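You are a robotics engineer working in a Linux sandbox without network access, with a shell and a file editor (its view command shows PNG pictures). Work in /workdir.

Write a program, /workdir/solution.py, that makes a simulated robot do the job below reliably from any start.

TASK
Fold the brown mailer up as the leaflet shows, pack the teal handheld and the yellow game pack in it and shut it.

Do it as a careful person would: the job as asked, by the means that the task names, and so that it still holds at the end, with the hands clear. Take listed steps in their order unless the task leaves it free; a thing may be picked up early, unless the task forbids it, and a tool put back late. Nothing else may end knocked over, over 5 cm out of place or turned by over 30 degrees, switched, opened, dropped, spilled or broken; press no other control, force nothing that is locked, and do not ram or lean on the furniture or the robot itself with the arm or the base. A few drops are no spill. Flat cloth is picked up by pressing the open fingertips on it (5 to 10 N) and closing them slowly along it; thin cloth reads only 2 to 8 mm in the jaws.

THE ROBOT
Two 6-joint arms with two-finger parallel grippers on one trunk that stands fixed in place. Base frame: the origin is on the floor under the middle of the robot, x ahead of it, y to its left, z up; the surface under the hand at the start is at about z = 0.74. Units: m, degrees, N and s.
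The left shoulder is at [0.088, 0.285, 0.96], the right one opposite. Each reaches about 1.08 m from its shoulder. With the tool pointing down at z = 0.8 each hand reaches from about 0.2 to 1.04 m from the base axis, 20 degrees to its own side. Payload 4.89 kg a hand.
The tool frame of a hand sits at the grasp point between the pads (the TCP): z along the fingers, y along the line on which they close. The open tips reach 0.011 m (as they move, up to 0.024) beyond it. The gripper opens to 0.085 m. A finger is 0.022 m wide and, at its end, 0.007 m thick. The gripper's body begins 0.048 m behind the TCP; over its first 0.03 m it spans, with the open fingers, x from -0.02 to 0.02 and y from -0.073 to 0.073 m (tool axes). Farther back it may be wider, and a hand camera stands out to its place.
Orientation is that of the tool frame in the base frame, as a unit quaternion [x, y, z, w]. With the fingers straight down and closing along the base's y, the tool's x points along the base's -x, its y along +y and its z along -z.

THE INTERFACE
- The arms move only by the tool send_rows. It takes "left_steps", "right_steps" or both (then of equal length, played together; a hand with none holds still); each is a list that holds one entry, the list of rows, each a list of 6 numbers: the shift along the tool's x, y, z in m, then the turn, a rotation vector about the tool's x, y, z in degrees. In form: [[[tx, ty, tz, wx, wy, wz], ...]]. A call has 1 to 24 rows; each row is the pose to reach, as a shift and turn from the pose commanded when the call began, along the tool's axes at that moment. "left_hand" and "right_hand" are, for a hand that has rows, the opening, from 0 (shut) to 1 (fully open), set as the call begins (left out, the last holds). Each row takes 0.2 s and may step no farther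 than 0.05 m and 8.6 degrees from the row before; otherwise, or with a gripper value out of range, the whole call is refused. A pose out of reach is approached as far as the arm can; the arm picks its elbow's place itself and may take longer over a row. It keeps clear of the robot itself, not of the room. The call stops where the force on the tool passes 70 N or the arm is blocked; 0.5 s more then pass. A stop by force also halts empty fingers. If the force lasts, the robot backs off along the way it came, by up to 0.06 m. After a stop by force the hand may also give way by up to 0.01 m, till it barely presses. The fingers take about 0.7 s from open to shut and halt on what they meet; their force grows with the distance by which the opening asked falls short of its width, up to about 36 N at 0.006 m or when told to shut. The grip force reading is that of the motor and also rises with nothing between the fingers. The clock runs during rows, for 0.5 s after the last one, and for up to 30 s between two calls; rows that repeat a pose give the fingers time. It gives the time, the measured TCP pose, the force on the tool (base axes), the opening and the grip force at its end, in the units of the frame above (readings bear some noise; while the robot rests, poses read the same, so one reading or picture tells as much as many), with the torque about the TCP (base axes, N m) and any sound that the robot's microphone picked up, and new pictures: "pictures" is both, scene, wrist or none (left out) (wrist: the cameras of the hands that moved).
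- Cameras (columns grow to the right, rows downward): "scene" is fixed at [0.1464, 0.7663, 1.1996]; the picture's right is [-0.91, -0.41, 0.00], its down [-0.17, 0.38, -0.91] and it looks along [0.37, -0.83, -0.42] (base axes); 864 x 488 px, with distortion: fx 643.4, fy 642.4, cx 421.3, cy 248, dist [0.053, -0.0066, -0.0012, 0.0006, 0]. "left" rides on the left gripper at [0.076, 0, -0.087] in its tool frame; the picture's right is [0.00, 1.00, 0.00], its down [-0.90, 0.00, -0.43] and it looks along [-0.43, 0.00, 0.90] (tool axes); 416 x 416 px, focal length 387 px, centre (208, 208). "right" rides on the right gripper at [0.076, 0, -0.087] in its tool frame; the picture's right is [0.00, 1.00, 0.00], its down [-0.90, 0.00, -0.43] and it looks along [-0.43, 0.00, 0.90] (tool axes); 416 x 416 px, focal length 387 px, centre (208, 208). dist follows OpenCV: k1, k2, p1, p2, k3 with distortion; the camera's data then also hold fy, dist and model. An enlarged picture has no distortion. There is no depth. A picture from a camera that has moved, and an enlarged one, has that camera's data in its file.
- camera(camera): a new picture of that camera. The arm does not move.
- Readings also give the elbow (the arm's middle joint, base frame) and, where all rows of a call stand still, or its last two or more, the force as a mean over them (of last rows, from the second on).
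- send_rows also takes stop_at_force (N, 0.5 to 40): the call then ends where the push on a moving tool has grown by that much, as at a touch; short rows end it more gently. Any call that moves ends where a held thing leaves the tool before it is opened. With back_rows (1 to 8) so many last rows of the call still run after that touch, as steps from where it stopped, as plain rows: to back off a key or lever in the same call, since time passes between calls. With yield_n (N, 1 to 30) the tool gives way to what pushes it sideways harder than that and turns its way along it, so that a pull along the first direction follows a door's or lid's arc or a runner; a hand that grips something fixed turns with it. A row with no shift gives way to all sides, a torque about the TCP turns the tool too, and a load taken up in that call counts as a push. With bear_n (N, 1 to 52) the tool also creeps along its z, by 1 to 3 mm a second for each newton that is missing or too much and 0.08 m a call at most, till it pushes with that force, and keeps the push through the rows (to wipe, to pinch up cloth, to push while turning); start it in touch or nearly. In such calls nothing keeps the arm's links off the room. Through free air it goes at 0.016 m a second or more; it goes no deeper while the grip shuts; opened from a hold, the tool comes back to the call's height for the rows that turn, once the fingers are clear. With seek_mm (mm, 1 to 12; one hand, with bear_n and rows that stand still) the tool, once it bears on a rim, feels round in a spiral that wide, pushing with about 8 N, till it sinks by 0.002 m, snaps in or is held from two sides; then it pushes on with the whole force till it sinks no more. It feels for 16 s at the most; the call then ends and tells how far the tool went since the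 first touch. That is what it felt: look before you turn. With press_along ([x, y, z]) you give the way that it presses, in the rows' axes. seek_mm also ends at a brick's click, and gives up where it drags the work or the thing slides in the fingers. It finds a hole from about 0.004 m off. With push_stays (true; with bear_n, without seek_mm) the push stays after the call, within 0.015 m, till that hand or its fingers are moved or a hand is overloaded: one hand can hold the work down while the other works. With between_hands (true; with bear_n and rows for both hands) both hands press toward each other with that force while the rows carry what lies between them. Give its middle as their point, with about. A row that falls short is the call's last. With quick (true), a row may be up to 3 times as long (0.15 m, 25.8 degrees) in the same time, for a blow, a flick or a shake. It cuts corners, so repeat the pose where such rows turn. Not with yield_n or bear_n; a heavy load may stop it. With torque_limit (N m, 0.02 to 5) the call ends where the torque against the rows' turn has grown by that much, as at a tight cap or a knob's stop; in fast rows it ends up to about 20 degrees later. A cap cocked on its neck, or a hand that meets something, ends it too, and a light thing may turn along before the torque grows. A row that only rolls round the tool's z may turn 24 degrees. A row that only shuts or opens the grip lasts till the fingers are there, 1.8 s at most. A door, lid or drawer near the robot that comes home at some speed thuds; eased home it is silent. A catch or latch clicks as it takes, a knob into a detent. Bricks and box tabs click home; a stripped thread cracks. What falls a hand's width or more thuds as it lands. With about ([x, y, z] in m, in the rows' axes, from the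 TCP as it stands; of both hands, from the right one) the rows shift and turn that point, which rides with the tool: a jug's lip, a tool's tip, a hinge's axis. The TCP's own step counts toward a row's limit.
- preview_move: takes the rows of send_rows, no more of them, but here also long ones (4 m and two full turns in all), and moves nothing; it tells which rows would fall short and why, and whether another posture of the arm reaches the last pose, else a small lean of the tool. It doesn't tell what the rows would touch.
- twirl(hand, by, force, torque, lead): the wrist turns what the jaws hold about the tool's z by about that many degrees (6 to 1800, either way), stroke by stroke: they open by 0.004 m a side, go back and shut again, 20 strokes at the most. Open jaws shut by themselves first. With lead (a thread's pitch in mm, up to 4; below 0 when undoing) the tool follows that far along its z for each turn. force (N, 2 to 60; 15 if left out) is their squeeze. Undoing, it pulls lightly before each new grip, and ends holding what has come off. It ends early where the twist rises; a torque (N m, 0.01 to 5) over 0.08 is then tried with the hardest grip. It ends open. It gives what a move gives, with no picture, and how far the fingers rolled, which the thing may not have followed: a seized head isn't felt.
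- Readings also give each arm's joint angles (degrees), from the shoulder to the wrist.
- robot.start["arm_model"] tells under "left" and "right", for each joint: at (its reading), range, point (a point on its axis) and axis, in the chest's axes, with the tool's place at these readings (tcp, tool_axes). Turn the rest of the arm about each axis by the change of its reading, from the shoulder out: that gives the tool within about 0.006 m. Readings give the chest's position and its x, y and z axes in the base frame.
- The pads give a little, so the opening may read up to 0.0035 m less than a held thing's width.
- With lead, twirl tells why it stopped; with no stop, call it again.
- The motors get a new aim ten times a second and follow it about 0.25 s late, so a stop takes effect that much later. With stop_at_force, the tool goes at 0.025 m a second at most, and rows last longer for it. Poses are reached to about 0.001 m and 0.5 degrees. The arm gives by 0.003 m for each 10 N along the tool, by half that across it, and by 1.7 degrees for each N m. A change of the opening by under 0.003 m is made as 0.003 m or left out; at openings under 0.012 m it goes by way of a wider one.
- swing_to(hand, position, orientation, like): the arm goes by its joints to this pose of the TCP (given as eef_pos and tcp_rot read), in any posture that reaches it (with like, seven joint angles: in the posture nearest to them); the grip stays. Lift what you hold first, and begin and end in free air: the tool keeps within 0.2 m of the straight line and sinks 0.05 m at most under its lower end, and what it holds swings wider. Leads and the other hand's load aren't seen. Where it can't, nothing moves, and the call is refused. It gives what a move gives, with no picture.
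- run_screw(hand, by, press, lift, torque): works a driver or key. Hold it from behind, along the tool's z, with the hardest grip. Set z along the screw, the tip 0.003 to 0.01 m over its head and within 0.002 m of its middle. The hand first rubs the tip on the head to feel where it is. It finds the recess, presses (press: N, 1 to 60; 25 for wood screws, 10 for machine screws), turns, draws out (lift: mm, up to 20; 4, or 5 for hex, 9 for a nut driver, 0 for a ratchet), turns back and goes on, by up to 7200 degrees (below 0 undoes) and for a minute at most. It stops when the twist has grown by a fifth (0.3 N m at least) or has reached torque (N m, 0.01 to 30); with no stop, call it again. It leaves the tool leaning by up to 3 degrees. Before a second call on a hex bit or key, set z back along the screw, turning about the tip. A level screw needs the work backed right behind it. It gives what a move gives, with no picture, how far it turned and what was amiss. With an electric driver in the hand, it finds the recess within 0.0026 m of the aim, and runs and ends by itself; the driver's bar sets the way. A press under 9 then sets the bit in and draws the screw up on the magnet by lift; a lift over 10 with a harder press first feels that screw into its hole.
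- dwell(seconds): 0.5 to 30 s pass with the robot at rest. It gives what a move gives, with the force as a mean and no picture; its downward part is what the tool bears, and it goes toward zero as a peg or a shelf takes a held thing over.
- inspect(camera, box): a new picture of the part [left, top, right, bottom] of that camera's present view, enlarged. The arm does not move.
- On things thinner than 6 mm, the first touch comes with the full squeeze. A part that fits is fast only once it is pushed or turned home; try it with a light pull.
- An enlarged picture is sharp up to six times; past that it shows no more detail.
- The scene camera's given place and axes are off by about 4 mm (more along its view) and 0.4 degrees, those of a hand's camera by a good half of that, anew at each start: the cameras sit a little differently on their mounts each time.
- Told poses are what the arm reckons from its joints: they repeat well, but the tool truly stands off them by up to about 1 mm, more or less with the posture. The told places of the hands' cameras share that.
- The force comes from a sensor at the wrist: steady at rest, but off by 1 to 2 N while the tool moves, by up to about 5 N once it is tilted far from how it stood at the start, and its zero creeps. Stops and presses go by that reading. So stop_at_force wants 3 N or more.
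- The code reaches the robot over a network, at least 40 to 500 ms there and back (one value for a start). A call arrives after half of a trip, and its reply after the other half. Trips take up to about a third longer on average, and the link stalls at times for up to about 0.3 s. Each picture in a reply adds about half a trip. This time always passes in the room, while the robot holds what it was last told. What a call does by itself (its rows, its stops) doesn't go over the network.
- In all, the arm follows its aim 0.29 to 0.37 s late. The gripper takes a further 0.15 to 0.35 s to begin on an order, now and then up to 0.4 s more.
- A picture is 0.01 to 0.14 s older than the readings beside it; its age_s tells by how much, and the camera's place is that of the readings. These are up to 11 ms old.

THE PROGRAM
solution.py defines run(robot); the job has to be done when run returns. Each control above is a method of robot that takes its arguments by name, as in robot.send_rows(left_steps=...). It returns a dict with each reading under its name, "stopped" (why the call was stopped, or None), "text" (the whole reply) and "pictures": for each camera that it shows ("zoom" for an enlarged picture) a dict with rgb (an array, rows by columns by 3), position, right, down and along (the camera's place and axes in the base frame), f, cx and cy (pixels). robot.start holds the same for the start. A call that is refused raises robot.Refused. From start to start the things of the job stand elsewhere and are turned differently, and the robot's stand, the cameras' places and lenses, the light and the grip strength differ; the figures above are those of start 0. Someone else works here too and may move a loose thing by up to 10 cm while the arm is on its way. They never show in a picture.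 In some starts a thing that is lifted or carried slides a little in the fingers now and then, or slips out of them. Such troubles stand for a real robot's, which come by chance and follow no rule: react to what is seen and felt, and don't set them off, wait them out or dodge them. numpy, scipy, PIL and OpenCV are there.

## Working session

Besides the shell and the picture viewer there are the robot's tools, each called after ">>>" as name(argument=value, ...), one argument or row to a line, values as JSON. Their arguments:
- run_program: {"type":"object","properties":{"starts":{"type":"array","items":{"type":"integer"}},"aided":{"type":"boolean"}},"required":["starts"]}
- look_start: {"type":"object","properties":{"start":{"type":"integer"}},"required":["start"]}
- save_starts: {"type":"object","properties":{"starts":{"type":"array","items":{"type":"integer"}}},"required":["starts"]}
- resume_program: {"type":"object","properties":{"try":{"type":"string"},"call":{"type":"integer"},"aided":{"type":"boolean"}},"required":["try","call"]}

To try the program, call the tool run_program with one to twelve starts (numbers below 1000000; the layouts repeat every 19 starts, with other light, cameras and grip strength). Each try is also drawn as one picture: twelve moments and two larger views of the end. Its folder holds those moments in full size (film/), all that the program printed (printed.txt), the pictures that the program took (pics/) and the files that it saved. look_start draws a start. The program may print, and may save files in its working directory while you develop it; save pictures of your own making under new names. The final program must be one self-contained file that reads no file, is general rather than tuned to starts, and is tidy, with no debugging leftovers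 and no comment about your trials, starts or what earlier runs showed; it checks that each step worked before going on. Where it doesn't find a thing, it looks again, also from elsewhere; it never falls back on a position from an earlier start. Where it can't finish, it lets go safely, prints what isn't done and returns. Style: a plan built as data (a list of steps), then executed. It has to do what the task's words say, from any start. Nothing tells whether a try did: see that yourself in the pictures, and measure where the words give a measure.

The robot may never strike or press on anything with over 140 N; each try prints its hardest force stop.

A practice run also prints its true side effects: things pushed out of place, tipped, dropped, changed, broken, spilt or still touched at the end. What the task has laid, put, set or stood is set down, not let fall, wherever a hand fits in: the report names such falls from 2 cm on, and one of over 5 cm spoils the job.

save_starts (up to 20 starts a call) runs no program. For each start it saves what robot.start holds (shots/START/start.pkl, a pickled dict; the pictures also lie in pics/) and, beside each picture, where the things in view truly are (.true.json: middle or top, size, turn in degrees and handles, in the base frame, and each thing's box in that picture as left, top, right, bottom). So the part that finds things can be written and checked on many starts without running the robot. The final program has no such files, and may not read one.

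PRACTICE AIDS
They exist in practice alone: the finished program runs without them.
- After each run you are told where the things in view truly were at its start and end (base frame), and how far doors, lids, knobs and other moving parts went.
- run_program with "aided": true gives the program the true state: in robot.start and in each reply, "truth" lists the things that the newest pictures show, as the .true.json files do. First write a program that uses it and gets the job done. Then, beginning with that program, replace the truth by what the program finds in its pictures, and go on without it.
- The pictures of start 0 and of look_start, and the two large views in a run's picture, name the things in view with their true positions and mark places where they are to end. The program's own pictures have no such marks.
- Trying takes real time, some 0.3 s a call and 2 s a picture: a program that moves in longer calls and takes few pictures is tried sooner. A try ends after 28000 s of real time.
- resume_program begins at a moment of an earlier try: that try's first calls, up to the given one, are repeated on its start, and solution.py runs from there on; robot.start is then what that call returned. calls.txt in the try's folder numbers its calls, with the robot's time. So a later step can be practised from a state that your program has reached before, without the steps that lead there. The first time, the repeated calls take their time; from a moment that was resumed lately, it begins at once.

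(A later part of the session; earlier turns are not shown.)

View /workdir/tmp/sim.png

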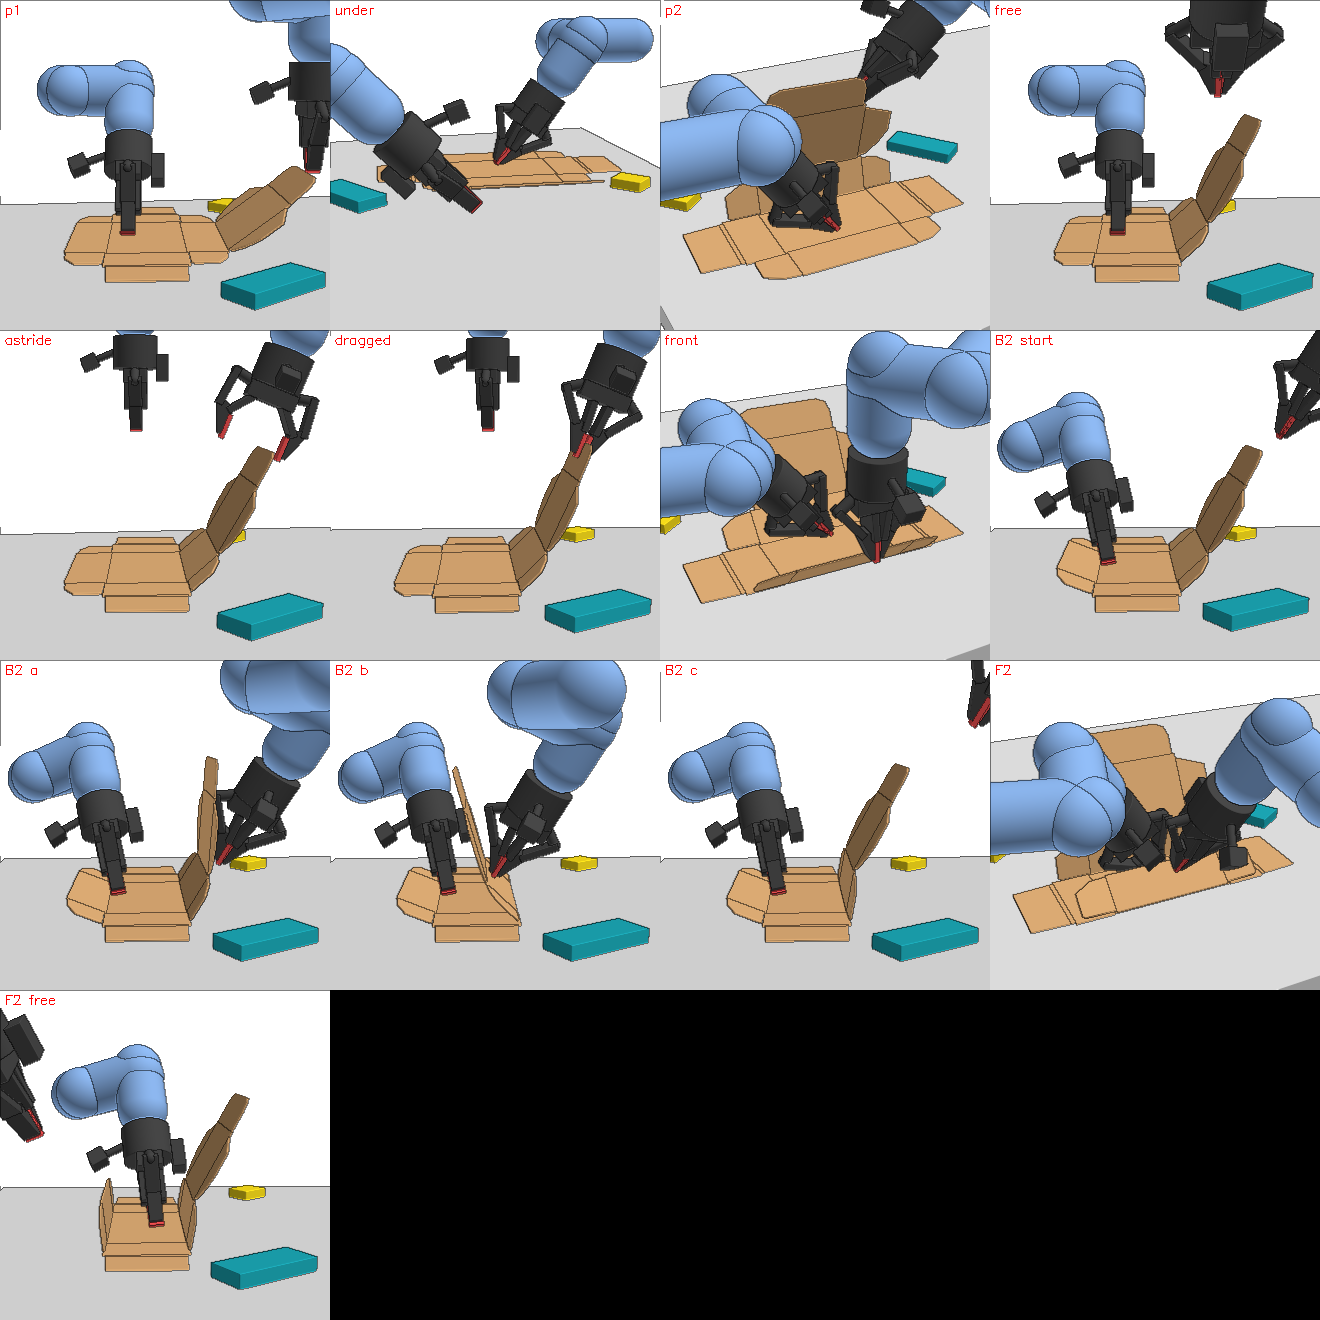

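```bash
cd /workdir && ls && cat dev/lib.py && cat dev/ops.py
```

```text
__pycache__
dev
last.sh
mk.sh
pics
runs
shots
solution.py
start0
tmp
import numpy as np, pickle
from scipy.spatial.transform import Rotation as Rot
np.set_printoptions(precision=1,suppress=True,linewidth=200)
SIDES=('left','right')
def unit(v):
    v=np.asarray(v,float); return v/np.linalg.norm(v)
def pose(p,R=None):
    T=np.eye(4); T[:3,3]=p
    if R is not None: T[:3,:3]=R
    return T
def rot(axis,deg): return Rot.from_rotvec(unit(axis)*np.radians(deg)).as_matrix()
def aim(z,x):
    z=unit(z); x=np.asarray(x,float); x=unit(x-z*(x@z)); return np.column_stack([x,np.cross(z,x),z])
def between(A,B,s):
    w=Rot.from_matrix(A[:3,:3].T@B[:3,:3]).as_rotvec()
    return pose(A[:3,3]+(B[:3,3]-A[:3,3])*s,A[:3,:3]@Rot.from_rotvec(w*s).as_matrix())
def gap(A,B):
    return np.linalg.norm(A[:3,3]-B[:3,3]),np.degrees(Rot.from_matrix(A[:3,:3].T@B[:3,:3]).magnitude())
class Rig:
    def __init__(s,robot):
        s.robot=robot; s.last=robot.start; s.cmd={h:s.measured(h) for h in SIDES}; s.T={}; s.note(robot.start); s.B=np.eye(4)
    def note(s,r):
        if 'left_eef_pos' in r: s.last=r
        t=r.get('truth')
        if t:
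            if isinstance(t,dict): t=t.get('things',t)
            s.seen={x['name']:x for x in t}; s.T.update(s.seen)
    def measured(s,h): return pose(s.last[h+'_eef_pos'],Rot.from_quat(s.last[h+'_tcp_rot']).as_matrix())
    def force(s,h): return np.array(s.last[h+'_ft_force'])
    def true_box(s):
        m=s.T['brown mailer']; c=m['centre']
        s.B=pose([c[0],c[1],0.74],rot([0,0,1],m['yaw'])); return s.B
    def P(s,p,R):
        return s.B@pose(np.array(p,float)/1000,R)
    def local(s,h):
        return (np.linalg.inv(s.B)@s.measured(h))[:3,3]*1000
    def move(s,left=None,right=None,step=0.04,turn=8.0,grip=None,hold=0,**kw):
        ways={h:(w if isinstance(w,list) else [w]) for h,w in (('left',left),('right',right)) if w is not None}
        for h in (grip or {}): ways.setdefault(h,[s.cmd[h]])
        n=max(len(w) for w in ways.values())
        rows={h:[] for h in ways}; at={h:s.cmd[h] for h in ways}
        for i in range(n):
            to={h:w[min(i,len(w)-1)] for h,w in ways.items()}
            k=max(1,*[int(np.ceil(max(gap(at[h],to[h])[0]/step,gap(at[h],to[h])[1]/turn)-1e-6)) for h in ways])
            for h in ways: rows[h]+=[between(at[h],to[h],(j+1)/k) for j in range(k)]
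            at=to
        for h in ways: rows[h]+=[at[h]]*hold
        N=len(next(iter(rows.values())))
        pics=kw.pop('pictures',None)
        for a in range(0,N,24):
            args=dict(kw)
            for h in ways:
                inv=np.linalg.inv(s.cmd[h]); rel=[inv@T for T in rows[h][a:a+24]]
                args[h+'_steps']=[[[*map(float,T[:3,3]),*map(float,np.degrees(Rot.from_matrix(T[:3,:3]).as_rotvec()))] for T in rel]]
                if grip and h in grip and a==0: args[h+'_hand']=float(np.clip(grip[h]/85,0,1))
            if pics and a+24>=N: args['pictures']=pics
            r=s.robot.send_rows(**args); s.note(r)
            if r['stopped']:
                print('STOPPED:',r['stopped'][:70])
                for h in ways: s.cmd[h]=s.measured(h)
                return r
            for h in ways:
                s.cmd[h]=rows[h][a:a+24][-1]
                d=gap(s.cmd[h],s.measured(h))
                if h+' hand out of reach' in r['text']: print('SHORT',h,d,s.notes()); s.cmd[h]=s.measured(h)
        return r
    def look(s,cam='scene'):
        r=s.robot.camera(camera=cam); s.note(r); return r
    def angles(s,tag=''):
        short=lambda n:''.join(w[0] for w in n.split()[2:]) 
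        m=s.seen.get('brown mailer',{})
        print(tag,'|',' '.join(f"{short(n)}={x['now']:.0f}" for n,x in sorted(s.seen.items()) if 'now' in x),'|',m.get('centre'),m.get('yaw'),m.get('tilt'))
    def state(s,tag=''):
        print(tag,'t=%.1f'%s.last['t'],*[f"{h[0].upper()} p{s.local(h)} f{s.B[:3,:3].T@s.force(h)} g{s.last[h+'_finger_gap']*1000:.1f}" for h in SIDES], s.notes() or '')
    def notes(s): return [l[:200] for l in s.last['text'].split('\n') if not l.startswith(('left_','right_','chest','t:','stopped in')) and 'joints allow' not in l]
cos=lambda a:np.cos(np.radians(a)); sin=lambda a:np.sin(np.radians(a))
UP=np.array([0,0,1.]); TIP=23.7; HT=1.35
D=aim([0,0,-1],[0,-1,0])
def tip(g,p,R,q=(0,0,TIP)): return g.P(np.array(p,float)-R@np.array(q,float),R)
def press(g,h,p,R,n=40,q=(0,0,TIP)):
    g.move(**{h:tip(g,[p[0],p[1],9],R,q)})
    g.move(**{h:g.cmd[h]},hold=4,bear_n=n,push_stays=True,press_along=list(map(float,g.cmd[h][:3,:3].T@[0,0,-1])))
def unpress(g,h):
    g.move(**{h:pose([0,0,0.03])@g.cmd[h]}); g.cmd[h]=g.measured(h)
class Fold:
    def __init__(s,g,at,out,L,cam=1):
        s.g=g; s.h=np.array([at[0],at[1],HT]); s.o=np.array([out[0],out[1],0.]); s.L=L; s.cam=cam
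    def corner(s,c,lean=0):
        t=s.o*sin(lean)+UP*cos(lean)
        return tip(s.g,c,aim(-t,s.o*s.cam),(-11*s.cam,0,TIP))
    def xy(s,x,z,lean=0): return s.corner(s.h+s.o*x+UP*(z-HT),lean)
    def face(s,a,r): return s.h+(s.o*cos(a)+UP*sin(a))*r+(s.o*sin(a)-UP*cos(a))*HT
    def edge(s,a,d,lean=0,bite=0): return s.corner(s.face(a,s.L-bite)-d*(s.o*sin(lean)+UP*cos(lean)),lean)
    def on(s,a,r,lean=0): return s.corner(s.face(a,r),lean)
def show(g,tag,cam='scene'):
    g.look(cam); g.angles(f"{tag} t={g.last['t']} Lf{g.B[:3,:3].T@g.force('left')} Rf{g.B[:3,:3].T@g.force('right')}")
def rep(g,tag,snap=None,cam='scene'):
    g.look(cam); short=lambda n:''.join(w[0] for w in n.split()[2:]); m=g.seen.get('brown mailer',{})
    print(tag,'t=%.0f'%g.last['t'],'L',g.B[:3,:3].T@g.force('left'),'R',g.B[:3,:3].T@g.force('right'),'|',' '.join(f"{short(n)}={x['now']:.0f}" for n,x in sorted(g.seen.items()) if abs(x.get('now',0))>1.5),'|',m.get('centre'),m.get('yaw'),m.get('tilt'))
    if 'pairs' in vars(g.robot):
        g.robot.report()
        if snap is not None: g.robot.snap(tag,**snap)
def wait(g,t): g.note(g.robot.dwell(seconds=t))
X,Y=np.eye(3)[:2]
def tool(a=0,b=0,cam=(0,-1,0)): return aim([-np.tan(np.radians(a)),-np.tan(np.radians(b)),-1],cam)
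def reach(n,R): return 11*abs(n@R[:,0])+5.5*abs(n@R[:,1])
class Crease:
    def __init__(s,at,out,up=UP): s.h=np.array(at,float); s.o=np.array(out,float); s.w=np.array(up,float)
    def along(s,a): return s.o*cos(a)+s.w*sin(a)
    def normal(s,a): return s.o*sin(a)-s.w*cos(a)
    def point(s,a,r): return s.h+s.along(a)*r+s.normal(a)*HT
    def push(s,a,r,R): return s.point(a,r)+s.normal(a)*reach(s.normal(a),R)
def go(g,h,pts,R,**k):
    if np.ndim(pts[0])==0: pts=[pts]
    return g.move(**{h:[tip(g,p,R) for p in pts]},**k)
def lift(g,h,z=200):
    p=g.local(h); T=g.measured(h); g.cmd[h]=g.cmd[h]; g.move(**{h:pose([0,0,max(0.02,(z-p[2])/1000)])@T}); g.cmd[h]=g.measured(h)
def sync(g):
    g.look(); 
    if 'brown mailer' in g.seen: g.true_box()
OTHER={'left':'right','right':'left'}; SIGN={'left':-1,'right':1}
SV=dict(az=88,el=8,size=.5,at=(0,30,110)); IV=dict(az=-25,el=28,size=.5,at=(0,10,90)); FV=dict(az=3,el=8,size=.45,at=(0,0,100))
def back_lift(g):
    L=tool(-35); bk=Fold(g,(0,115.4),(0,1),162.1,cam=-1)
    g.move(left=tip(g,[0,-28,60],L),right=bk.xy(169,80),grip={'left':0,'right':0},hold=2)
    press(g,'left',(0,-28),L)
    g.move(right=bk.xy(168,6)); g.move(right=bk.xy(167,-1),step=0.003)
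    g.move(right=[bk.xy(167-8*k/4,-1) for k in range(5)]+[bk.edge(a,0,0,3) for a in (1.5,5,10,15,20,25,30,35,38)],hold=8); rep(g,'p1',SV)
    g.move(right=[bk.xy(175,105)]); rep(g,'free')
    R=tool(45,0,-X); arc=lambda a:[73,56.4+190*cos(a),190*sin(a)-20]
    g.move(right=[tip(g,[120,245,100],R),tip(g,[105,245,12],R)]); go(g,'right',[73,245,11],R,step=0.01); rep(g,'under',dict(az=170,el=15,size=.5,at=(40,200,60)))
    go(g,'right',[arc(a) for a in range(12,96,6)],R); wait(g,3); rep(g,'p2',IV)
    go(g,'right',[arc(a) for a in range(84,53,-10)]+[[150,170,140],[200,100,230]],R); rep(g,'free',SV)
    unpress(g,'left')
def drag(g,x,y,yaw):
    go(g,'left',[-200,-20,200],D)
    R=tool(0,22,X); p=np.array([0,150,170]); up=-R[:,2]
    g.move(right=[tip(g,[200,100,260],tool(0,0,-Y)),tip(g,p+up*70,R)],grip={'right':85}); go(g,'right',p,R); rep(g,'astride',SV)
    g.move(grip={'right':0},hold=4); g.state('pinch')
    goal=pose([x,y,0.74],rot(UP,yaw))@np.linalg.inv(g.B)@g.cmd['right']
    g.move(right=goal,step=0.015,turn=5); rep(g,'dragged',SV); g.move(grip={'right':70},hold=3); g.move(right=g.cmd['right']@pose([0,0,-.08])); g.move(right=pose([0,-.15,.02])@g.cmd['right'],grip={'right':0}); rep(g,'drag'); sync(g)
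def front_lift(g):
    L=tool(-40); fr=Fold(g,(22,-56.4),(0,-1),58.8)
    g.move(left=tip(g,[22,42,40],L),grip={'left':0})
    g.move(right=[tip(g,[200,-130,160],D),fr.xy(68,80)])
    press(g,'left',(22,42),L)
    g.move(right=fr.xy(66,6)); g.move(right=fr.xy(63,-1),step=0.003)
    g.move(right=[fr.xy(58.8-4.5*k/3,-1) for k in range(4)]+[fr.edge(a,0.5,0,4.5) for a in range(8,49,8)]); rep(g,'front',IV)
    g.move(right=[fr.xy(70,45),tip(g,[200,-130,160],D)]); unpress(g,'left')
def back_fold(g):
    L=tool(-35,-15); R=tool(15,30,(1,0,0)); c=Crease([0,56.4,HT],Y)
    g.move(left=tip(g,[0,-42,40],L),right=[tip(g,[260,60,260],D),tip(g,[200,200,260],R),tip(g,[0,215,200],R)]); press(g,'left',(0,-42),L); rep(g,'B2 start',SV)
    go(g,'right',[[0,150,110],[0,110,55]],R,step=0.02); rep(g,'B2 a',SV)
    go(g,'right',[c.push(a,46,R) for a in range(70,147,7)],R); wait(g,6); rep(g,'B2 b',SV)
    go(g,'right',[c.push(a,46,R) for a in range(130,60,-15)]+[[0,150,60],[0,190,150],[200,200,260]],R); rep(g,'B2 c',SV)
    unpress(g,'left')
def front_fold(g):
    L=tool(-32,-8); R=tool(20,-25); c=Crease([22,-56.4,HT],-Y)
    g.move(left=tip(g,[15,18,40],L),right=[tip(g,[260,60,260],D),tip(g,[200,-130,160],D),tip(g,[22,-140,60],R)]); press(g,'left',(15,18),L)
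    go(g,'right',[[22,-135,8],[22,-105,9],[22,-93,16]]+[c.push(a,46,R) for a in range(62,147,7)],R); wait(g,6); rep(g,'F2',IV)
    go(g,'right',[c.push(a,46,R) for a in range(130,60,-15)]+[[22,-110,80],[200,-130,160]],R); rep(g,'F2 free',SV)
    unpress(g,'left')
def hold_floor(g,h):
    s=SIGN[h]; L=tool(s*28,-8); go(g,h,[[s*60,-10,130],[s*12,0,60]],L); press(g,h,(s*12,0),L)
def ears(g,h):
    s=SIGN[h]
    for t,R in((1,tool(s*45,-14)),(-1,tool(s*40,0))):
        c=Crease([s*92.5,t*57.5,24],[s,0,0],[0,-t,0])
        go(g,h,[[s*190,t*40,110],[s*190,t*90,45],[s*130,t*90,24]]+[c.push(a,34,R) for a in range(0,157,12)],R); wait(g,4); rep(g,'ear',IV)
        go(g,h,[c.push(a,34,R) for a in range(144,70,-18)]+[[s*150,t*25,60]],R); rep(g,'ear free')
def side(g,h):
    s=SIGN[h]; c=Crease([s*95.9,0,HT],[s,0,0]); V=tool(); E=lambda x,z:[s*(95.9+x+5.5),0,z]
    go(g,h,[E(131,70),E(130,6)],V); go(g,h,E(128,-1),V,step=0.003)
    go(g,h,[E(128-8*k/4,-1) for k in range(5)]+[E((119.5-a/12)*cos(a),122.4*sin(a)) for a in (2,6,11,16,21,26,31)],V,hold=6); rep(g,'side p1',FV)
    go(g,h,[E(135,65)],V); rep(g,'free')
    R=tool(s*40)
    go(g,h,[E(135,30),E(130,5),E(100,5),E(75,14),E(52,27)]+[c.push(a,50,R) for a in range(50,91,10)],R); rep(g,'up',FV)
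    t=Crease([s*93,0,63],UP,[-s,0,0])
    g.move(**{h:[tip(g,t.push(a,42,tool(s*(40-a*.4))),tool(s*(40-a*.4))) for a in range(0,91,10)]}); rep(g,'over',FV)
    def open_at(ui,z,w): return g.P([s*(ui+w/2),0,z+tiplen(w)],V)
    for ui,z,w in((50,62,20),(50,62,40),(50,62,58)): g.move(**{h:open_at(ui,z,w)},grip={h:w},hold=1)
    rep(g,'open',FV)
    for ui,z,w in((50,48,58),(52,34,47),(60,24,38),(72,14,26),(87.6,9,0)):
        g.move(**{h:open_at(ui,z,max(w,9.6))},grip={h:w},step=0.006,hold=1); rep(g,f'in {w}',FV if w in(47,26,0) else None); print(g.notes())
    g.move(grip={h:30},hold=3); g.move(**{h:open_at(77,90,30)}); rep(g,'side done',IV)
    g.move(**{h:tip(g,[s*220,-20,170],V)},grip={h:0})
def tiplen(w): return 23.9-57.5+np.sqrt(57.5**2-(w/2-5.7)**2)
def run(robot):
    g=Rig(robot); g.true_box(); back_lift(g); drag(g,0.47,0.05,-90); front_lift(g); back_fold(g); front_fold(g)
```

```bash
cd /workdir && cat dev/sim.py && cat dev/go.sh mk.sh last.sh
```

```text
"""Rough local stand-in for the robot: floating compliant grippers + creased blank + arm capsules (clearance only)."""
import sys,pickle,copy,numpy as np,mujoco,cv2
from scipy.spatial.transform import Rotation as Rot
sys.path.insert(0,'/workdir/dev'); from layouts import truth
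H=('left','right'); TH=2.7
def mir(p,su,sv=1): return [(su*a,sv*b) for a,b in p]
def rect(a,b,c,d): return [(a,c),(b,c),(b,d),(a,d)]
EAR=[(92.7,59.3),(140.5,59.3),(144,63),(144,97),(119,111),(92.7,113.5)]
WING=[(84.7,118),(100,122),(120,141),(134.3,163),(134.3,199.5),(84.7,217.5)]
FLAP=[(80.7,224.9),(80.7,256),(75,271),(60,277.5)]; FLAP+=mir(FLAP,-1)[::-1]
PAN={'base':(None,(0,0),None,rect(-95.9,95.9,-56.4,56.4),0),
 'front wall':('base',(0,-56.4),(-1,0),rect(-92.5,92.5,-115.2,-56.4),185),'back wall':('base',(0,56.4),(1,0),rect(-92.5,92.5,56.4,115.4),185),
 'lid':('back wall',(0,115.4),(1,0),rect(-84.5,84.5,115.4,224.9),170),'tuck flap':('lid',(0,224.9),(1,0),FLAP,161)}
for n,s in (('right',1),('left',-1)):
    PAN[n+' front ear']=('front wall',(s*92.5,0),(0,-s),mir(EAR,s,-1),54); PAN[n+' back ear']=('back wall',(s*92.5,0),(0,-s),mir(EAR,s),54)
    PAN[n+' lid wing']=('lid',(s*84.5,0),(0,-s),mir(WING,s),100)
    PAN[n+' outer wall']=('base',(s*95.9,0),(0,-s),mir(rect(95.9,154.8,-58,58),s),116)
    PAN[n+' wall top']=(n+' outer wall',(s*154.8,0),(0,-s),mir(rect(154.8,161.7,-53.8,53.8),s),108)
    PAN[n+' inner wall']=(n+' wall top',(s*161.7,0),(0,-s),mir([(161.7,-53.6),(218.3,-50.6),(218.3,50.6),(161.7,53.6)],s),108)
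f=lambda a:' '.join('%.5f'%x for x in np.ravel(a))
def panel(n):
    par,hp,ax,poly,w=PAN[n]; s=''
    if par: s=f'<body name="{n}"><joint name="{n}" pos="{f(np.r_[hp,0]/1e3)}" axis="{f(np.r_[ax,0])}" armature="1e-4" damping="{w*2e-5}" frictionloss="{w*1e-4}"/>'
    s+=f'<geom name="{n}" type="mesh" mesh="{n}" density="190" friction="0.75" solref="0.004 1" solimp="0.95 0.99 0.001" rgba=".8 .62 .42 1"/>'
    return s+''.join(panel(c) for c in PAN if PAN[c][0]==n)+('</body>' if par else '')
def hand(h):
    k=h[0].upper(); g=lambda n,a,c='.25 .25 .25':f'<geom name="{k}:{n}" {a} rgba="{c} 1" class="h{k}"/>'
    s=f'<body name="{h}" gravcomp="1">'+''.join(f'<joint name="{h}{i}" type="slide" axis="{f(np.eye(3)[i])}" stiffness="{(6000,6000,3400)[i]}" damping="200"/>' for i in range(3))
    s+=f'<joint name="{h}r" type="ball" stiffness="40" damping="1.6" armature="0.01" pos="0 0 0"/><inertial pos="0 0 0" mass="2" diaginertia=".01 .01 .01"/><body pos="0 0 -0.1384" gravcomp="1">'
    s+=g('body','type="cylinder" size=".039 .028" pos="0 0 .024"')+g('palm','type="box" size=".02 .037 .012" pos="0 0 .064"')
    s+=g('cam','type="box" size=".014 .014 .012" pos=".081 0 .041" euler="0 -25.4 0"')+g('stalk','type="capsule" size=".006" fromto=".03 0 .02 .08 0 .04"')+g('block','type="box" size=".01 .016 .023" pos="-.047 0 .05"')
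    for j,q in enumerate(('1 0 0 0','0 0 0 1')):
        n=f'{h}{j}'
        s+=f'<body quat="{q}" gravcomp="1"><body pos="0 .0306 .0549" gravcomp="1"><joint name="{n}d" axis="1 0 0" range="0 47" armature=".005" damping=".1"/>'+g(f'driver{j}','type="capsule" size=".008" fromto="0 0 0 0 .0315 -.0061"')
        s+=f'<body name="{n}c" pos="0 .0315 -.0061" gravcomp="1"><joint axis="1 0 0" range="-90 0" armature=".001"/>'+g(f'coupler{j}','type="box" size=".011 .0055 .03" pos="0 .003 .025" euler="-7 0 0"')+'</body></body>'
        s+=f'<body pos="0 .0132 .0609" gravcomp="1"><joint axis="1 0 0" range="-17 47" armature=".001" stiffness=".05" springref="150" damping=".00125"/>'+g(f'link{j}','type="box" size=".0195 .005 .033" pos="0 .0185 .022" euler="-40 0 0"')
        s+=f'<body name="{n}f" pos="0 .055 .0375" gravcomp="1"><joint axis="1 0 0" range="-50 50" armature=".001" pos="0 -.018 .0065"/>'+g(f'back{j}','type="mesh" mesh="fol"')
        s+=g(f'pad{j}','type="box" size=".011 .0033 .01875" pos="0 -.0222 .03227" friction=".8" priority="1"','.9 .3 .3')+'</body></body></body>'
    return s+'</body></body>'
CAPS=[('shoulder',.062),('upper',.052),('elbow',.056),('fore',.042),('w1',.043),('w2',.043),('w3',.041)]
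def model(T):
    m=T['brown mailer']; q=lambda y:f(Rot.from_euler('z',y,degrees=True).as_quat()[[3,0,1,2]])
    x='<mujoco><option timestep="0.002" cone="elliptic" impratio="10" integrator="implicitfast" noslip_iterations="2"/><default><joint solreflimit=".005 1" solimplimit=".95 .99 .001"/>'
    x+='<default class="hL"><geom contype="2" conaffinity="5" solref=".004 1" solimp=".95 .99 .001" friction=".5"/></default><default class="hR"><geom contype="4" conaffinity="3" solref=".004 1" solimp=".95 .99 .001" friction=".5"/></default></default><asset>'
    for n,p in PAN.items(): x+=f'<mesh name="{n}" vertex="{f([[a/1e3,b/1e3,z*TH/2e3] for a,b in p[3] for z in (-1,1)])}"/>'
    x+=f'<mesh name="fol" vertex="{f([[a,b,c] for a in (-.0105,.0105) for b,c in ((-.019,.0455),(-.0135,.0455),(-.011,.02),(.005,0),(0,-.005),(-.022,.002),(-.023,.01))])}"/></asset><worldbody>'
    x+='<geom name="table" type="box" size=".5 .8 .02" pos=".68 -.42 .72" friction=".4" rgba=".8 .8 .8 1" solref=".004 1"/><geom name="platform" type="box" size=".2 .55 .1" pos="-.03 0 .7" rgba=".2 .2 .3 1"/>'
    l=T['mailer leaflet']; x+=f'<body pos="{f(l["centre"])}" quat="{q(l["yaw"])}"><geom name="leaflet" type="box" size=".21 .003 .162" euler="-35 0 0" rgba="1 1 1 1"/></body>'
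    x+=f'<body name="base" pos="{f(m["centre"][:2])} .74136" quat="{q(m["yaw"])}"><freejoint name="base"/>'+panel('base')+'</body>'
    for n,ms,c,sz in (('teal handheld',.12,'.1 .6 .65',(.06,.026,.009)),('yellow game pack',.03,'.9 .8 .1',(.026,.021,.0085))):
        x+=f'<body name="{n}" pos="{f(T[n]["centre"])}" quat="{q(T[n]["yaw"])}"><freejoint/><geom name="{n}" type="box" size="{f(sz)}" mass="{ms}" friction=".4" rgba="{c} 1"/></body>'
    for h in H:
        x+=hand(h)+''.join(f'<body name="{h}{n}" mocap="true"><geom name="{h[0].upper()}:{n}" type="capsule" size="{r} .05" contype="0" conaffinity="0" rgba=".5 .65 .85 1"/></body>' for n,r in CAPS)
    x+='</worldbody><equality>'
    for h in H: x+=''.join(f'<connect anchor="0 0 0" body1="{h}{j}f" body2="{h}{j}c" solimp=".95 .99 .001" solref=".005 1"/>' for j in (0,1))+f'<joint joint1="{h}0d" joint2="{h}1d" solimp=".95 .99 .001" solref=".005 1"/>'
    x+='</equality><actuator>'+''.join(f'<position joint="{h}0d" kp="70" kv="3" forcerange="-4 4"/>' for h in H)+'</actuator></mujoco>'
    return mujoco.MjModel.from_xml_string(x)
def P(p,R): T=np.eye(4); T[:3,3]=p; T[:3,:3]=R; return T
class Arm:
    def __init__(s,a):
        k=[0,1,3,4,5,6]; s.at=np.radians(np.array(a['at'])[k]); s.rng=np.radians(np.array(a['range'])[k]); s.p=np.array(a['point'])[k]+[0,0,.96]; s.a=np.array(a['axis'])[k]; s.a/=np.linalg.norm(s.a,axis=1)[:,None]
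        s.T=P(np.array(a['tcp'])+[0,0,.96],Rot.from_matrix(np.array(a['tool_axes']).T).as_matrix()); s.q=s.at.copy()
    def fk(s,q):
        R=np.eye(3); t=np.zeros(3); ps=[]; ax=[]; Rs=Rot.from_rotvec(s.a*(q-s.at)[:,None]).as_matrix()
        for i in range(6):
            ps.append(R@s.p[i]+t); ax.append(R@s.a[i]); t=R@(s.p[i]-Rs[i]@s.p[i])+t; R=R@Rs[i]
        return P(t,R)@s.T,np.array(ps),np.array(ax)
    def ik(s,G):
        for _ in range(30):
            T,ps,ax=s.fk(s.q); e=np.r_[G[:3,3]-T[:3,3],Rot.from_matrix(G[:3,:3]@T[:3,:3].T).as_rotvec()*.2]
            if np.linalg.norm(e)<2e-4: break
            J=np.vstack([np.cross(ax,T[:3,3]-ps).T,ax.T*.2]); s.q=np.clip(s.q+np.clip(J.T@np.linalg.solve(J@J.T+1e-5*np.eye(6),e),-.3,.3),*s.rng.T)
        u=lambda v:v/np.linalg.norm(v); z=T[:3,2]; wc=T[:3,3]-z*.242; side=u(ax[1]*(ax[1]@(ps[1]-ps[0]))); w=u(ps[4]-ps[3]); w2=u(wc-ps[4]); e2=ps[2]+side*.131
        s.caps=[(ps[0],ps[1]+side*.02),(ps[1],e2),(e2+side*.02,ps[2]),(ps[2],ps[3]),(ps[3]-w*.01,ps[4]+w*.015),(ps[4]-w2*.015,wc),(wc-z*.015,wc+z*.065)]
        return np.linalg.norm(e)
class Robot:
    class Refused(Exception): pass
    def __init__(s,n,box=None):
        T=truth(n); st=pickle.load(open(f'/workdir/shots/{n}/start.pkl','rb')); b=T['brown mailer']
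        T.setdefault('mailer leaflet',dict(centre=[max(b['centre'][0]+.42,.9*(n==2)),0,.873],yaw=-90))
        if box: b['centre'][:2]=box[:2]; b['yaw']=box[2]
        s.m=m=model(T); s.d=d=mujoco.MjData(m); s.arm={h:Arm(st['arm_model'][h]) for h in H}; s.t=0
        s.cmd={h:P(st[h+'_eef_pos'],Rot.from_quat(st[h+'_tcp_rot']).as_matrix()) for h in H}; s.aim=copy.deepcopy(s.cmd); s.off={h:np.zeros(3) for h in H}; s.bear={h:None for h in H}; s.grip={h:0. for h in H}
        s.adr={h:m.joint(h+'0').qposadr[0] for h in H}; s.rest={n:0. for n in PAN if n!='base'}; s.lock=set(); s.J={n:(m.joint(n).id,m.joint(n).qposadr[0]) for n in s.rest}
        for h in H: s.put(h,s.cmd[h]); d.qpos[s.adr[h]:s.adr[h]+7]=m.qpos_spring[s.adr[h]:s.adr[h]+7]
        s.names=[m.geom(i).name for i in range(m.ngeom)]; L=[i for i,n in enumerate(s.names) if n[:2]=='L:']; R=[i for i,n in enumerate(s.names) if n[:2]=='R:']; gid=lambda n:m.geom(n).id
        tipg=lambda i:s.names[i][2:5] in('pad','bac'); armg=lambda i:s.names[i][2:] in dict(CAPS)
        pr=[(a,b) for a in L for b in R]+[(a,gid(n)) for a in L+R for n in ('leaflet','platform') if s.names[a][2:] not in('shoulder','upper')]+[(a,gid(n)) for a in L+R if not tipg(a) for n in ['table','teal handheld','yellow game pack']+list(PAN)]
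        pr+=[(a,b) for S in(L,R) for a in S if s.names[a][2:] in('cam','block','body','coupler0','coupler1') for b in S if s.names[b][2:] in('fore','upper','shoulder')]
        s.pairs=np.array(pr); s.near={}; s.touch={}; s.peak={h:0 for h in H}; mujoco.mj_forward(m,d); s.check(); s.start=s.read()
    def put(s,h,T): s.m.qpos_spring[s.adr[h]:s.adr[h]+7]=np.r_[T[:3,3]+s.off[h],Rot.from_matrix(T[:3,:3]).as_quat()[[3,0,1,2]]]
    def pose(s,h): b=s.d.body(h); return P(b.xpos,b.xmat.reshape(3,3))
    def force(s,h): a=s.adr[h]; v=s.m.joint(h+'0').dofadr[0]; return s.d.qfrc_constraint[v:v+3].copy()
    def ang(s,n): return np.degrees(s.d.qpos[s.J[n][1]])
    def tick(s):
        m,d=s.m,s.d
        for n,(j,a) in s.J.items():
            th=np.degrees(d.qpos[a]); r=s.rest[n]
            if n not in s.lock:
                if th-r>9: r=max(r,min(.5*th-4,th-9)); r+=max(0,.595*th-r)*.01/2.2
                elif r-th>12: r+=min(0,(.595*th+ (0.38*r if r>0 else 0))-r)*.01/.8
                s.rest[n]=r
            e=th-r; m.jnt_stiffness[j]=PAN[n][4]*1.1e-3/np.radians(10)*(30 if n in s.lock else 1); m.qpos_spring[a]=np.radians(th-(e if n in s.lock else 8.5*np.tanh(e/8.5)+.006*e))
        for h in H:
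            ns=[h+' outer wall',h+' wall top',h+' inner wall']
            if ns[0] not in s.lock and sum(s.ang(n) for n in ns)>264 and s.ang(ns[0])>84:
                for n in ns: s.lock.add(n); s.rest[n]=90.
                s.click=True
            if s.bear[h]: dr,n=s.bear[h]; s.off[h]+=dr*np.clip((n+s.force(h)@dr)*.002,-.03,.03)*.01
            s.put(h,s.aim[h]); i=H.index(h); d.ctrl[i]+=np.clip(s.grip[h]-d.ctrl[i],-.012,.012); s.peak[h]=max(s.peak[h],np.linalg.norm(s.force(h)))
        mujoco.mj_step(m,d,5); s.t+=.01
    def check(s):
        m,d=s.m,s.d
        for h in H:
            A=s.arm[h]; e=A.ik(s.pose(h))
            if e>.002: s.near[(h,'UNREACHED')]=min(s.near.get((h,'UNREACHED'),0),-e*1e3)
            for (n,r),(a,b) in zip(CAPS,A.caps):
                i=m.body(h+n).mocapid[0]; d.mocap_pos[i]=(a+b)/2; q=np.zeros(4); mujoco.mju_quatZ2Vec(q,b-a); d.mocap_quat[i]=q; g=m.geom(h[0].upper()+':'+n).id; m.geom_size[g,1]=np.linalg.norm(b-a)/2; m.geom_rbound[g]=m.geom_size[g,1]+r; m.geom_aabb[g,5]=m.geom_rbound[g]
        mujoco.mj_kinematics(m,d); a,b=s.pairs.T
        for i,j in s.pairs[np.linalg.norm(d.geom_xpos[a]-d.geom_xpos[b],axis=1)<m.geom_rbound[a]+m.geom_rbound[b]+.015]:
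            x=mujoco.mj_geomDistance(m,d,i,j,.015,None)*1e3; k=(s.names[i],s.names[j])
            if x<(4 if k[1] in PAN else 14) and x!=0: s.near[k]=min(s.near.get(k,99),x)
        w=np.zeros(6)
        for c in range(d.ncon):
            k=sorted((s.names[d.contact[c].geom1],s.names[d.contact[c].geom2]))
            if k[0][1]==':' and k[1]!='table': mujoco.mj_contactForce(m,d,c,w); k=(k[0].rstrip('01'),k[1]); s.touch[k]=max(s.touch.get(k,0),w[0])
    def read(s):
        r=dict(t=s.t,stopped=None,text='click' if getattr(s,'click',0) else '',pictures={}); s.click=False
        for h in H:
            T=s.pose(h); r[h+'_eef_pos']=T[:3,3]; r[h+'_tcp_rot']=Rot.from_matrix(T[:3,:3]).as_quat(); r[h+'_ft_force']=s.force(h); k=h[0].upper()
            r[h+'_finger_gap']=np.linalg.norm(s.d.geom(k+':pad0').xpos-s.d.geom(k+':pad1').xpos)-.0066; r[h+'_grip_force']=0; q=np.degrees(s.arm[h].q); r[h+'_joint angles']=list(np.insert(q,2,0))
        def th(n,b): B=s.d.body(b); R=B.xmat.reshape(3,3); return dict(name=n,centre=[round(float(v),4) for v in B.xpos],yaw=round(float(np.degrees(np.arctan2(R[1,0],R[0,0]))),1),tilt=round(float(np.degrees(np.arccos(min(1,R[2,2])))),1))
        r['truth']=[th('brown mailer','base'),th('teal handheld','teal handheld'),th('yellow game pack','yellow game pack')]+[dict(name='brown mailer '+n,now=round(s.ang(n),1)) for n in s.rest]
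        return r
    def camera(s,camera): return s.read()
    def wait(s,t):
        for i in range(int(t*100)): s.tick()
        s.check()
    def dwell(s,seconds): s.wait(seconds); return s.read()
    def send_rows(s,bear_n=None,push_stays=False,press_along=(0,0,1),stop_at_force=None,**k):
        W={}
        for h in H:
            if h+'_steps' in k:
                s.cmd[h][:3,3]+=s.off[h]; s.aim[h]=s.cmd[h].copy(); s.off[h]=np.zeros(3); s.bear[h]=(s.cmd[h][:3,:3]@np.array(press_along,float),bear_n) if bear_n else None
                W[h]=np.vstack([np.zeros(6),k[h+'_steps'][0]]); dl=np.diff(W[h],axis=0); assert len(W[h])<26 and np.linalg.norm(dl[:,:3],axis=1).max()<.0501*(3 if k.get('quick') else 1)
            if h+'_hand' in k: g=k[h+'_hand']*.0854; s.grip[h]=float(np.arccos(np.clip((g/2-.0057)/.0575,-1,1))-np.arctan2(.044,.037))+(.06 if g==0 else 0)
        N=len(next(iter(W.values())))-1; f0={h:s.force(h) for h in W}; stop=None
        for i in range(N*20):
            for h,w in W.items():
                x=w[i//20]+(w[i//20+1]-w[i//20])*(i%20+1)/20; s.aim[h]=s.cmd[h]@P(x[:3],Rot.from_rotvec(x[3:],degrees=True).as_matrix())
            s.tick()
            if i%20==19: s.check()
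            if any(np.linalg.norm(s.force(h))>70 or (stop_at_force and np.linalg.norm(s.force(h)-f0[h])>stop_at_force) for h in W): stop='stopped by force'; break
        for h in W: s.cmd[h]=s.aim[h].copy()
        s.wait(.5+(.8 if bear_n else 0))
        for h in W:
            if not push_stays: s.bear[h]=None
        r=s.read(); r['stopped']=stop; s.wait(.1); return r
    def report(s):
        o={}
        for (a,b),v in s.near.items(): k=a.rstrip('01')+'~'+b.rstrip('01'); o[k]=min(o.get(k,99),v)
        if o: print('   near:',' '.join(f'{k}={v:.0f}' for k,v in sorted(o.items(),key=lambda x:x[1])[:10]))
        print('   touch:',' '.join(f'{a}>{"".join(w[0] for w in b.split())}={v:.0f}' for (a,b),v in s.touch.items()),'| peak',*['%.0f'%s.peak[h] for h in H]); s.near={}; s.touch={}; s.peak={h:0 for h in H}
    def draw(s,az=-35,el=25,size=.42,at=(0,20,70),N=330):
        B=s.d.body('base'); R=B.xmat.reshape(3,3); yaw=np.arctan2(R[1,0],R[0,0]); Z=Rot.from_euler('z',yaw).as_matrix(); c=B.xpos+Z@np.array(at)/1e3
        V=Z@Rot.from_euler('xz',[-el,az],degrees=True).as_matrix(); eye=c-V[:,1]*1.0; u=(np.arange(N)/N-.5)*size
        v=(V[:,1]+u[None,:,None]*V[:,0]-u[:,None,None]*V[:,2]).reshape(-1,3); v/=np.linalg.norm(v,axis=1)[:,None]
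        hide=[i for i,n in enumerate(s.names) if n[2:] in('shoulder','upper','elbow','fore') or n=='platform' or (n=='leaflet' and abs(az)>80)]; s.m.geom_group[hide]=3
        gid=np.zeros(N*N,np.int32); dist=np.zeros(N*N); a=(s.m,s.d,eye,v.ravel(),np.array([1,0,0,0,0,0],np.uint8),1,-1,gid,dist)
        try: mujoco.mj_multiRay(*a,N*N,5.)
        except TypeError: mujoco.mj_multiRay(*a,None,N*N,5.)
        p=(v*dist[:,None]).reshape(N,N,3); n=np.cross(np.gradient(p,axis=0),np.gradient(p,axis=1)); n/=np.linalg.norm(n,axis=2,keepdims=True)+1e-12
        G=gid.reshape(N,N); im=s.m.geom_rgba[G,:3]*(.55+.6*abs(n@(V@[.45,-.55,.7])))[...,None]; im[G<0]=1; im[(G!=np.roll(G,1,0))|(G!=np.roll(G,1,1))]*=.5
        return (np.clip(im,0,1)[:,:,::-1]*255).astype(np.uint8)
    def snap(s,tag='',**k):
        im=np.ascontiguousarray(s.draw(**k)); cv2.putText(im,tag,(4,14),0,.45,(0,0,255)); s.__dict__.setdefault('film',[]).append(im)
        F=s.film+[im*0]*(-len(s.film)%min(4,len(s.film))); c=min(4,len(s.film)); cv2.imwrite('/workdir/tmp/sim.png',np.vstack([np.hstack(F[i:i+c]) for i in range(0,len(F),c)]))
if __name__=='__main__':
    r=Robot(int(sys.argv[1]),eval(sys.argv[3]) if len(sys.argv)>3 else None); ns={}; exec(compile(open(sys.argv[2]).read(),sys.argv[2],'exec'),ns); ns['run'](r); r.report(); print('t=%.0f'%r.t)
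#!/bin/bash
# local run:  dev/go.sh START
cd /workdir; ./mk.sh dev/lib.py dev/ops.py; python3 dev/sim.py $1 solution.py $2 | cut -c1-200
#!/bin/bash
cd /workdir; cat "$@" > solution.py; python3 -m py_compile solution.py
#!/bin/bash
cd /workdir; d=$(ls -d runs/* | sort -V | tail -1); echo $d; cat $d/printed.txt | cut -c1-${1:-220}; cp $d/film.png tmp/film.png
```

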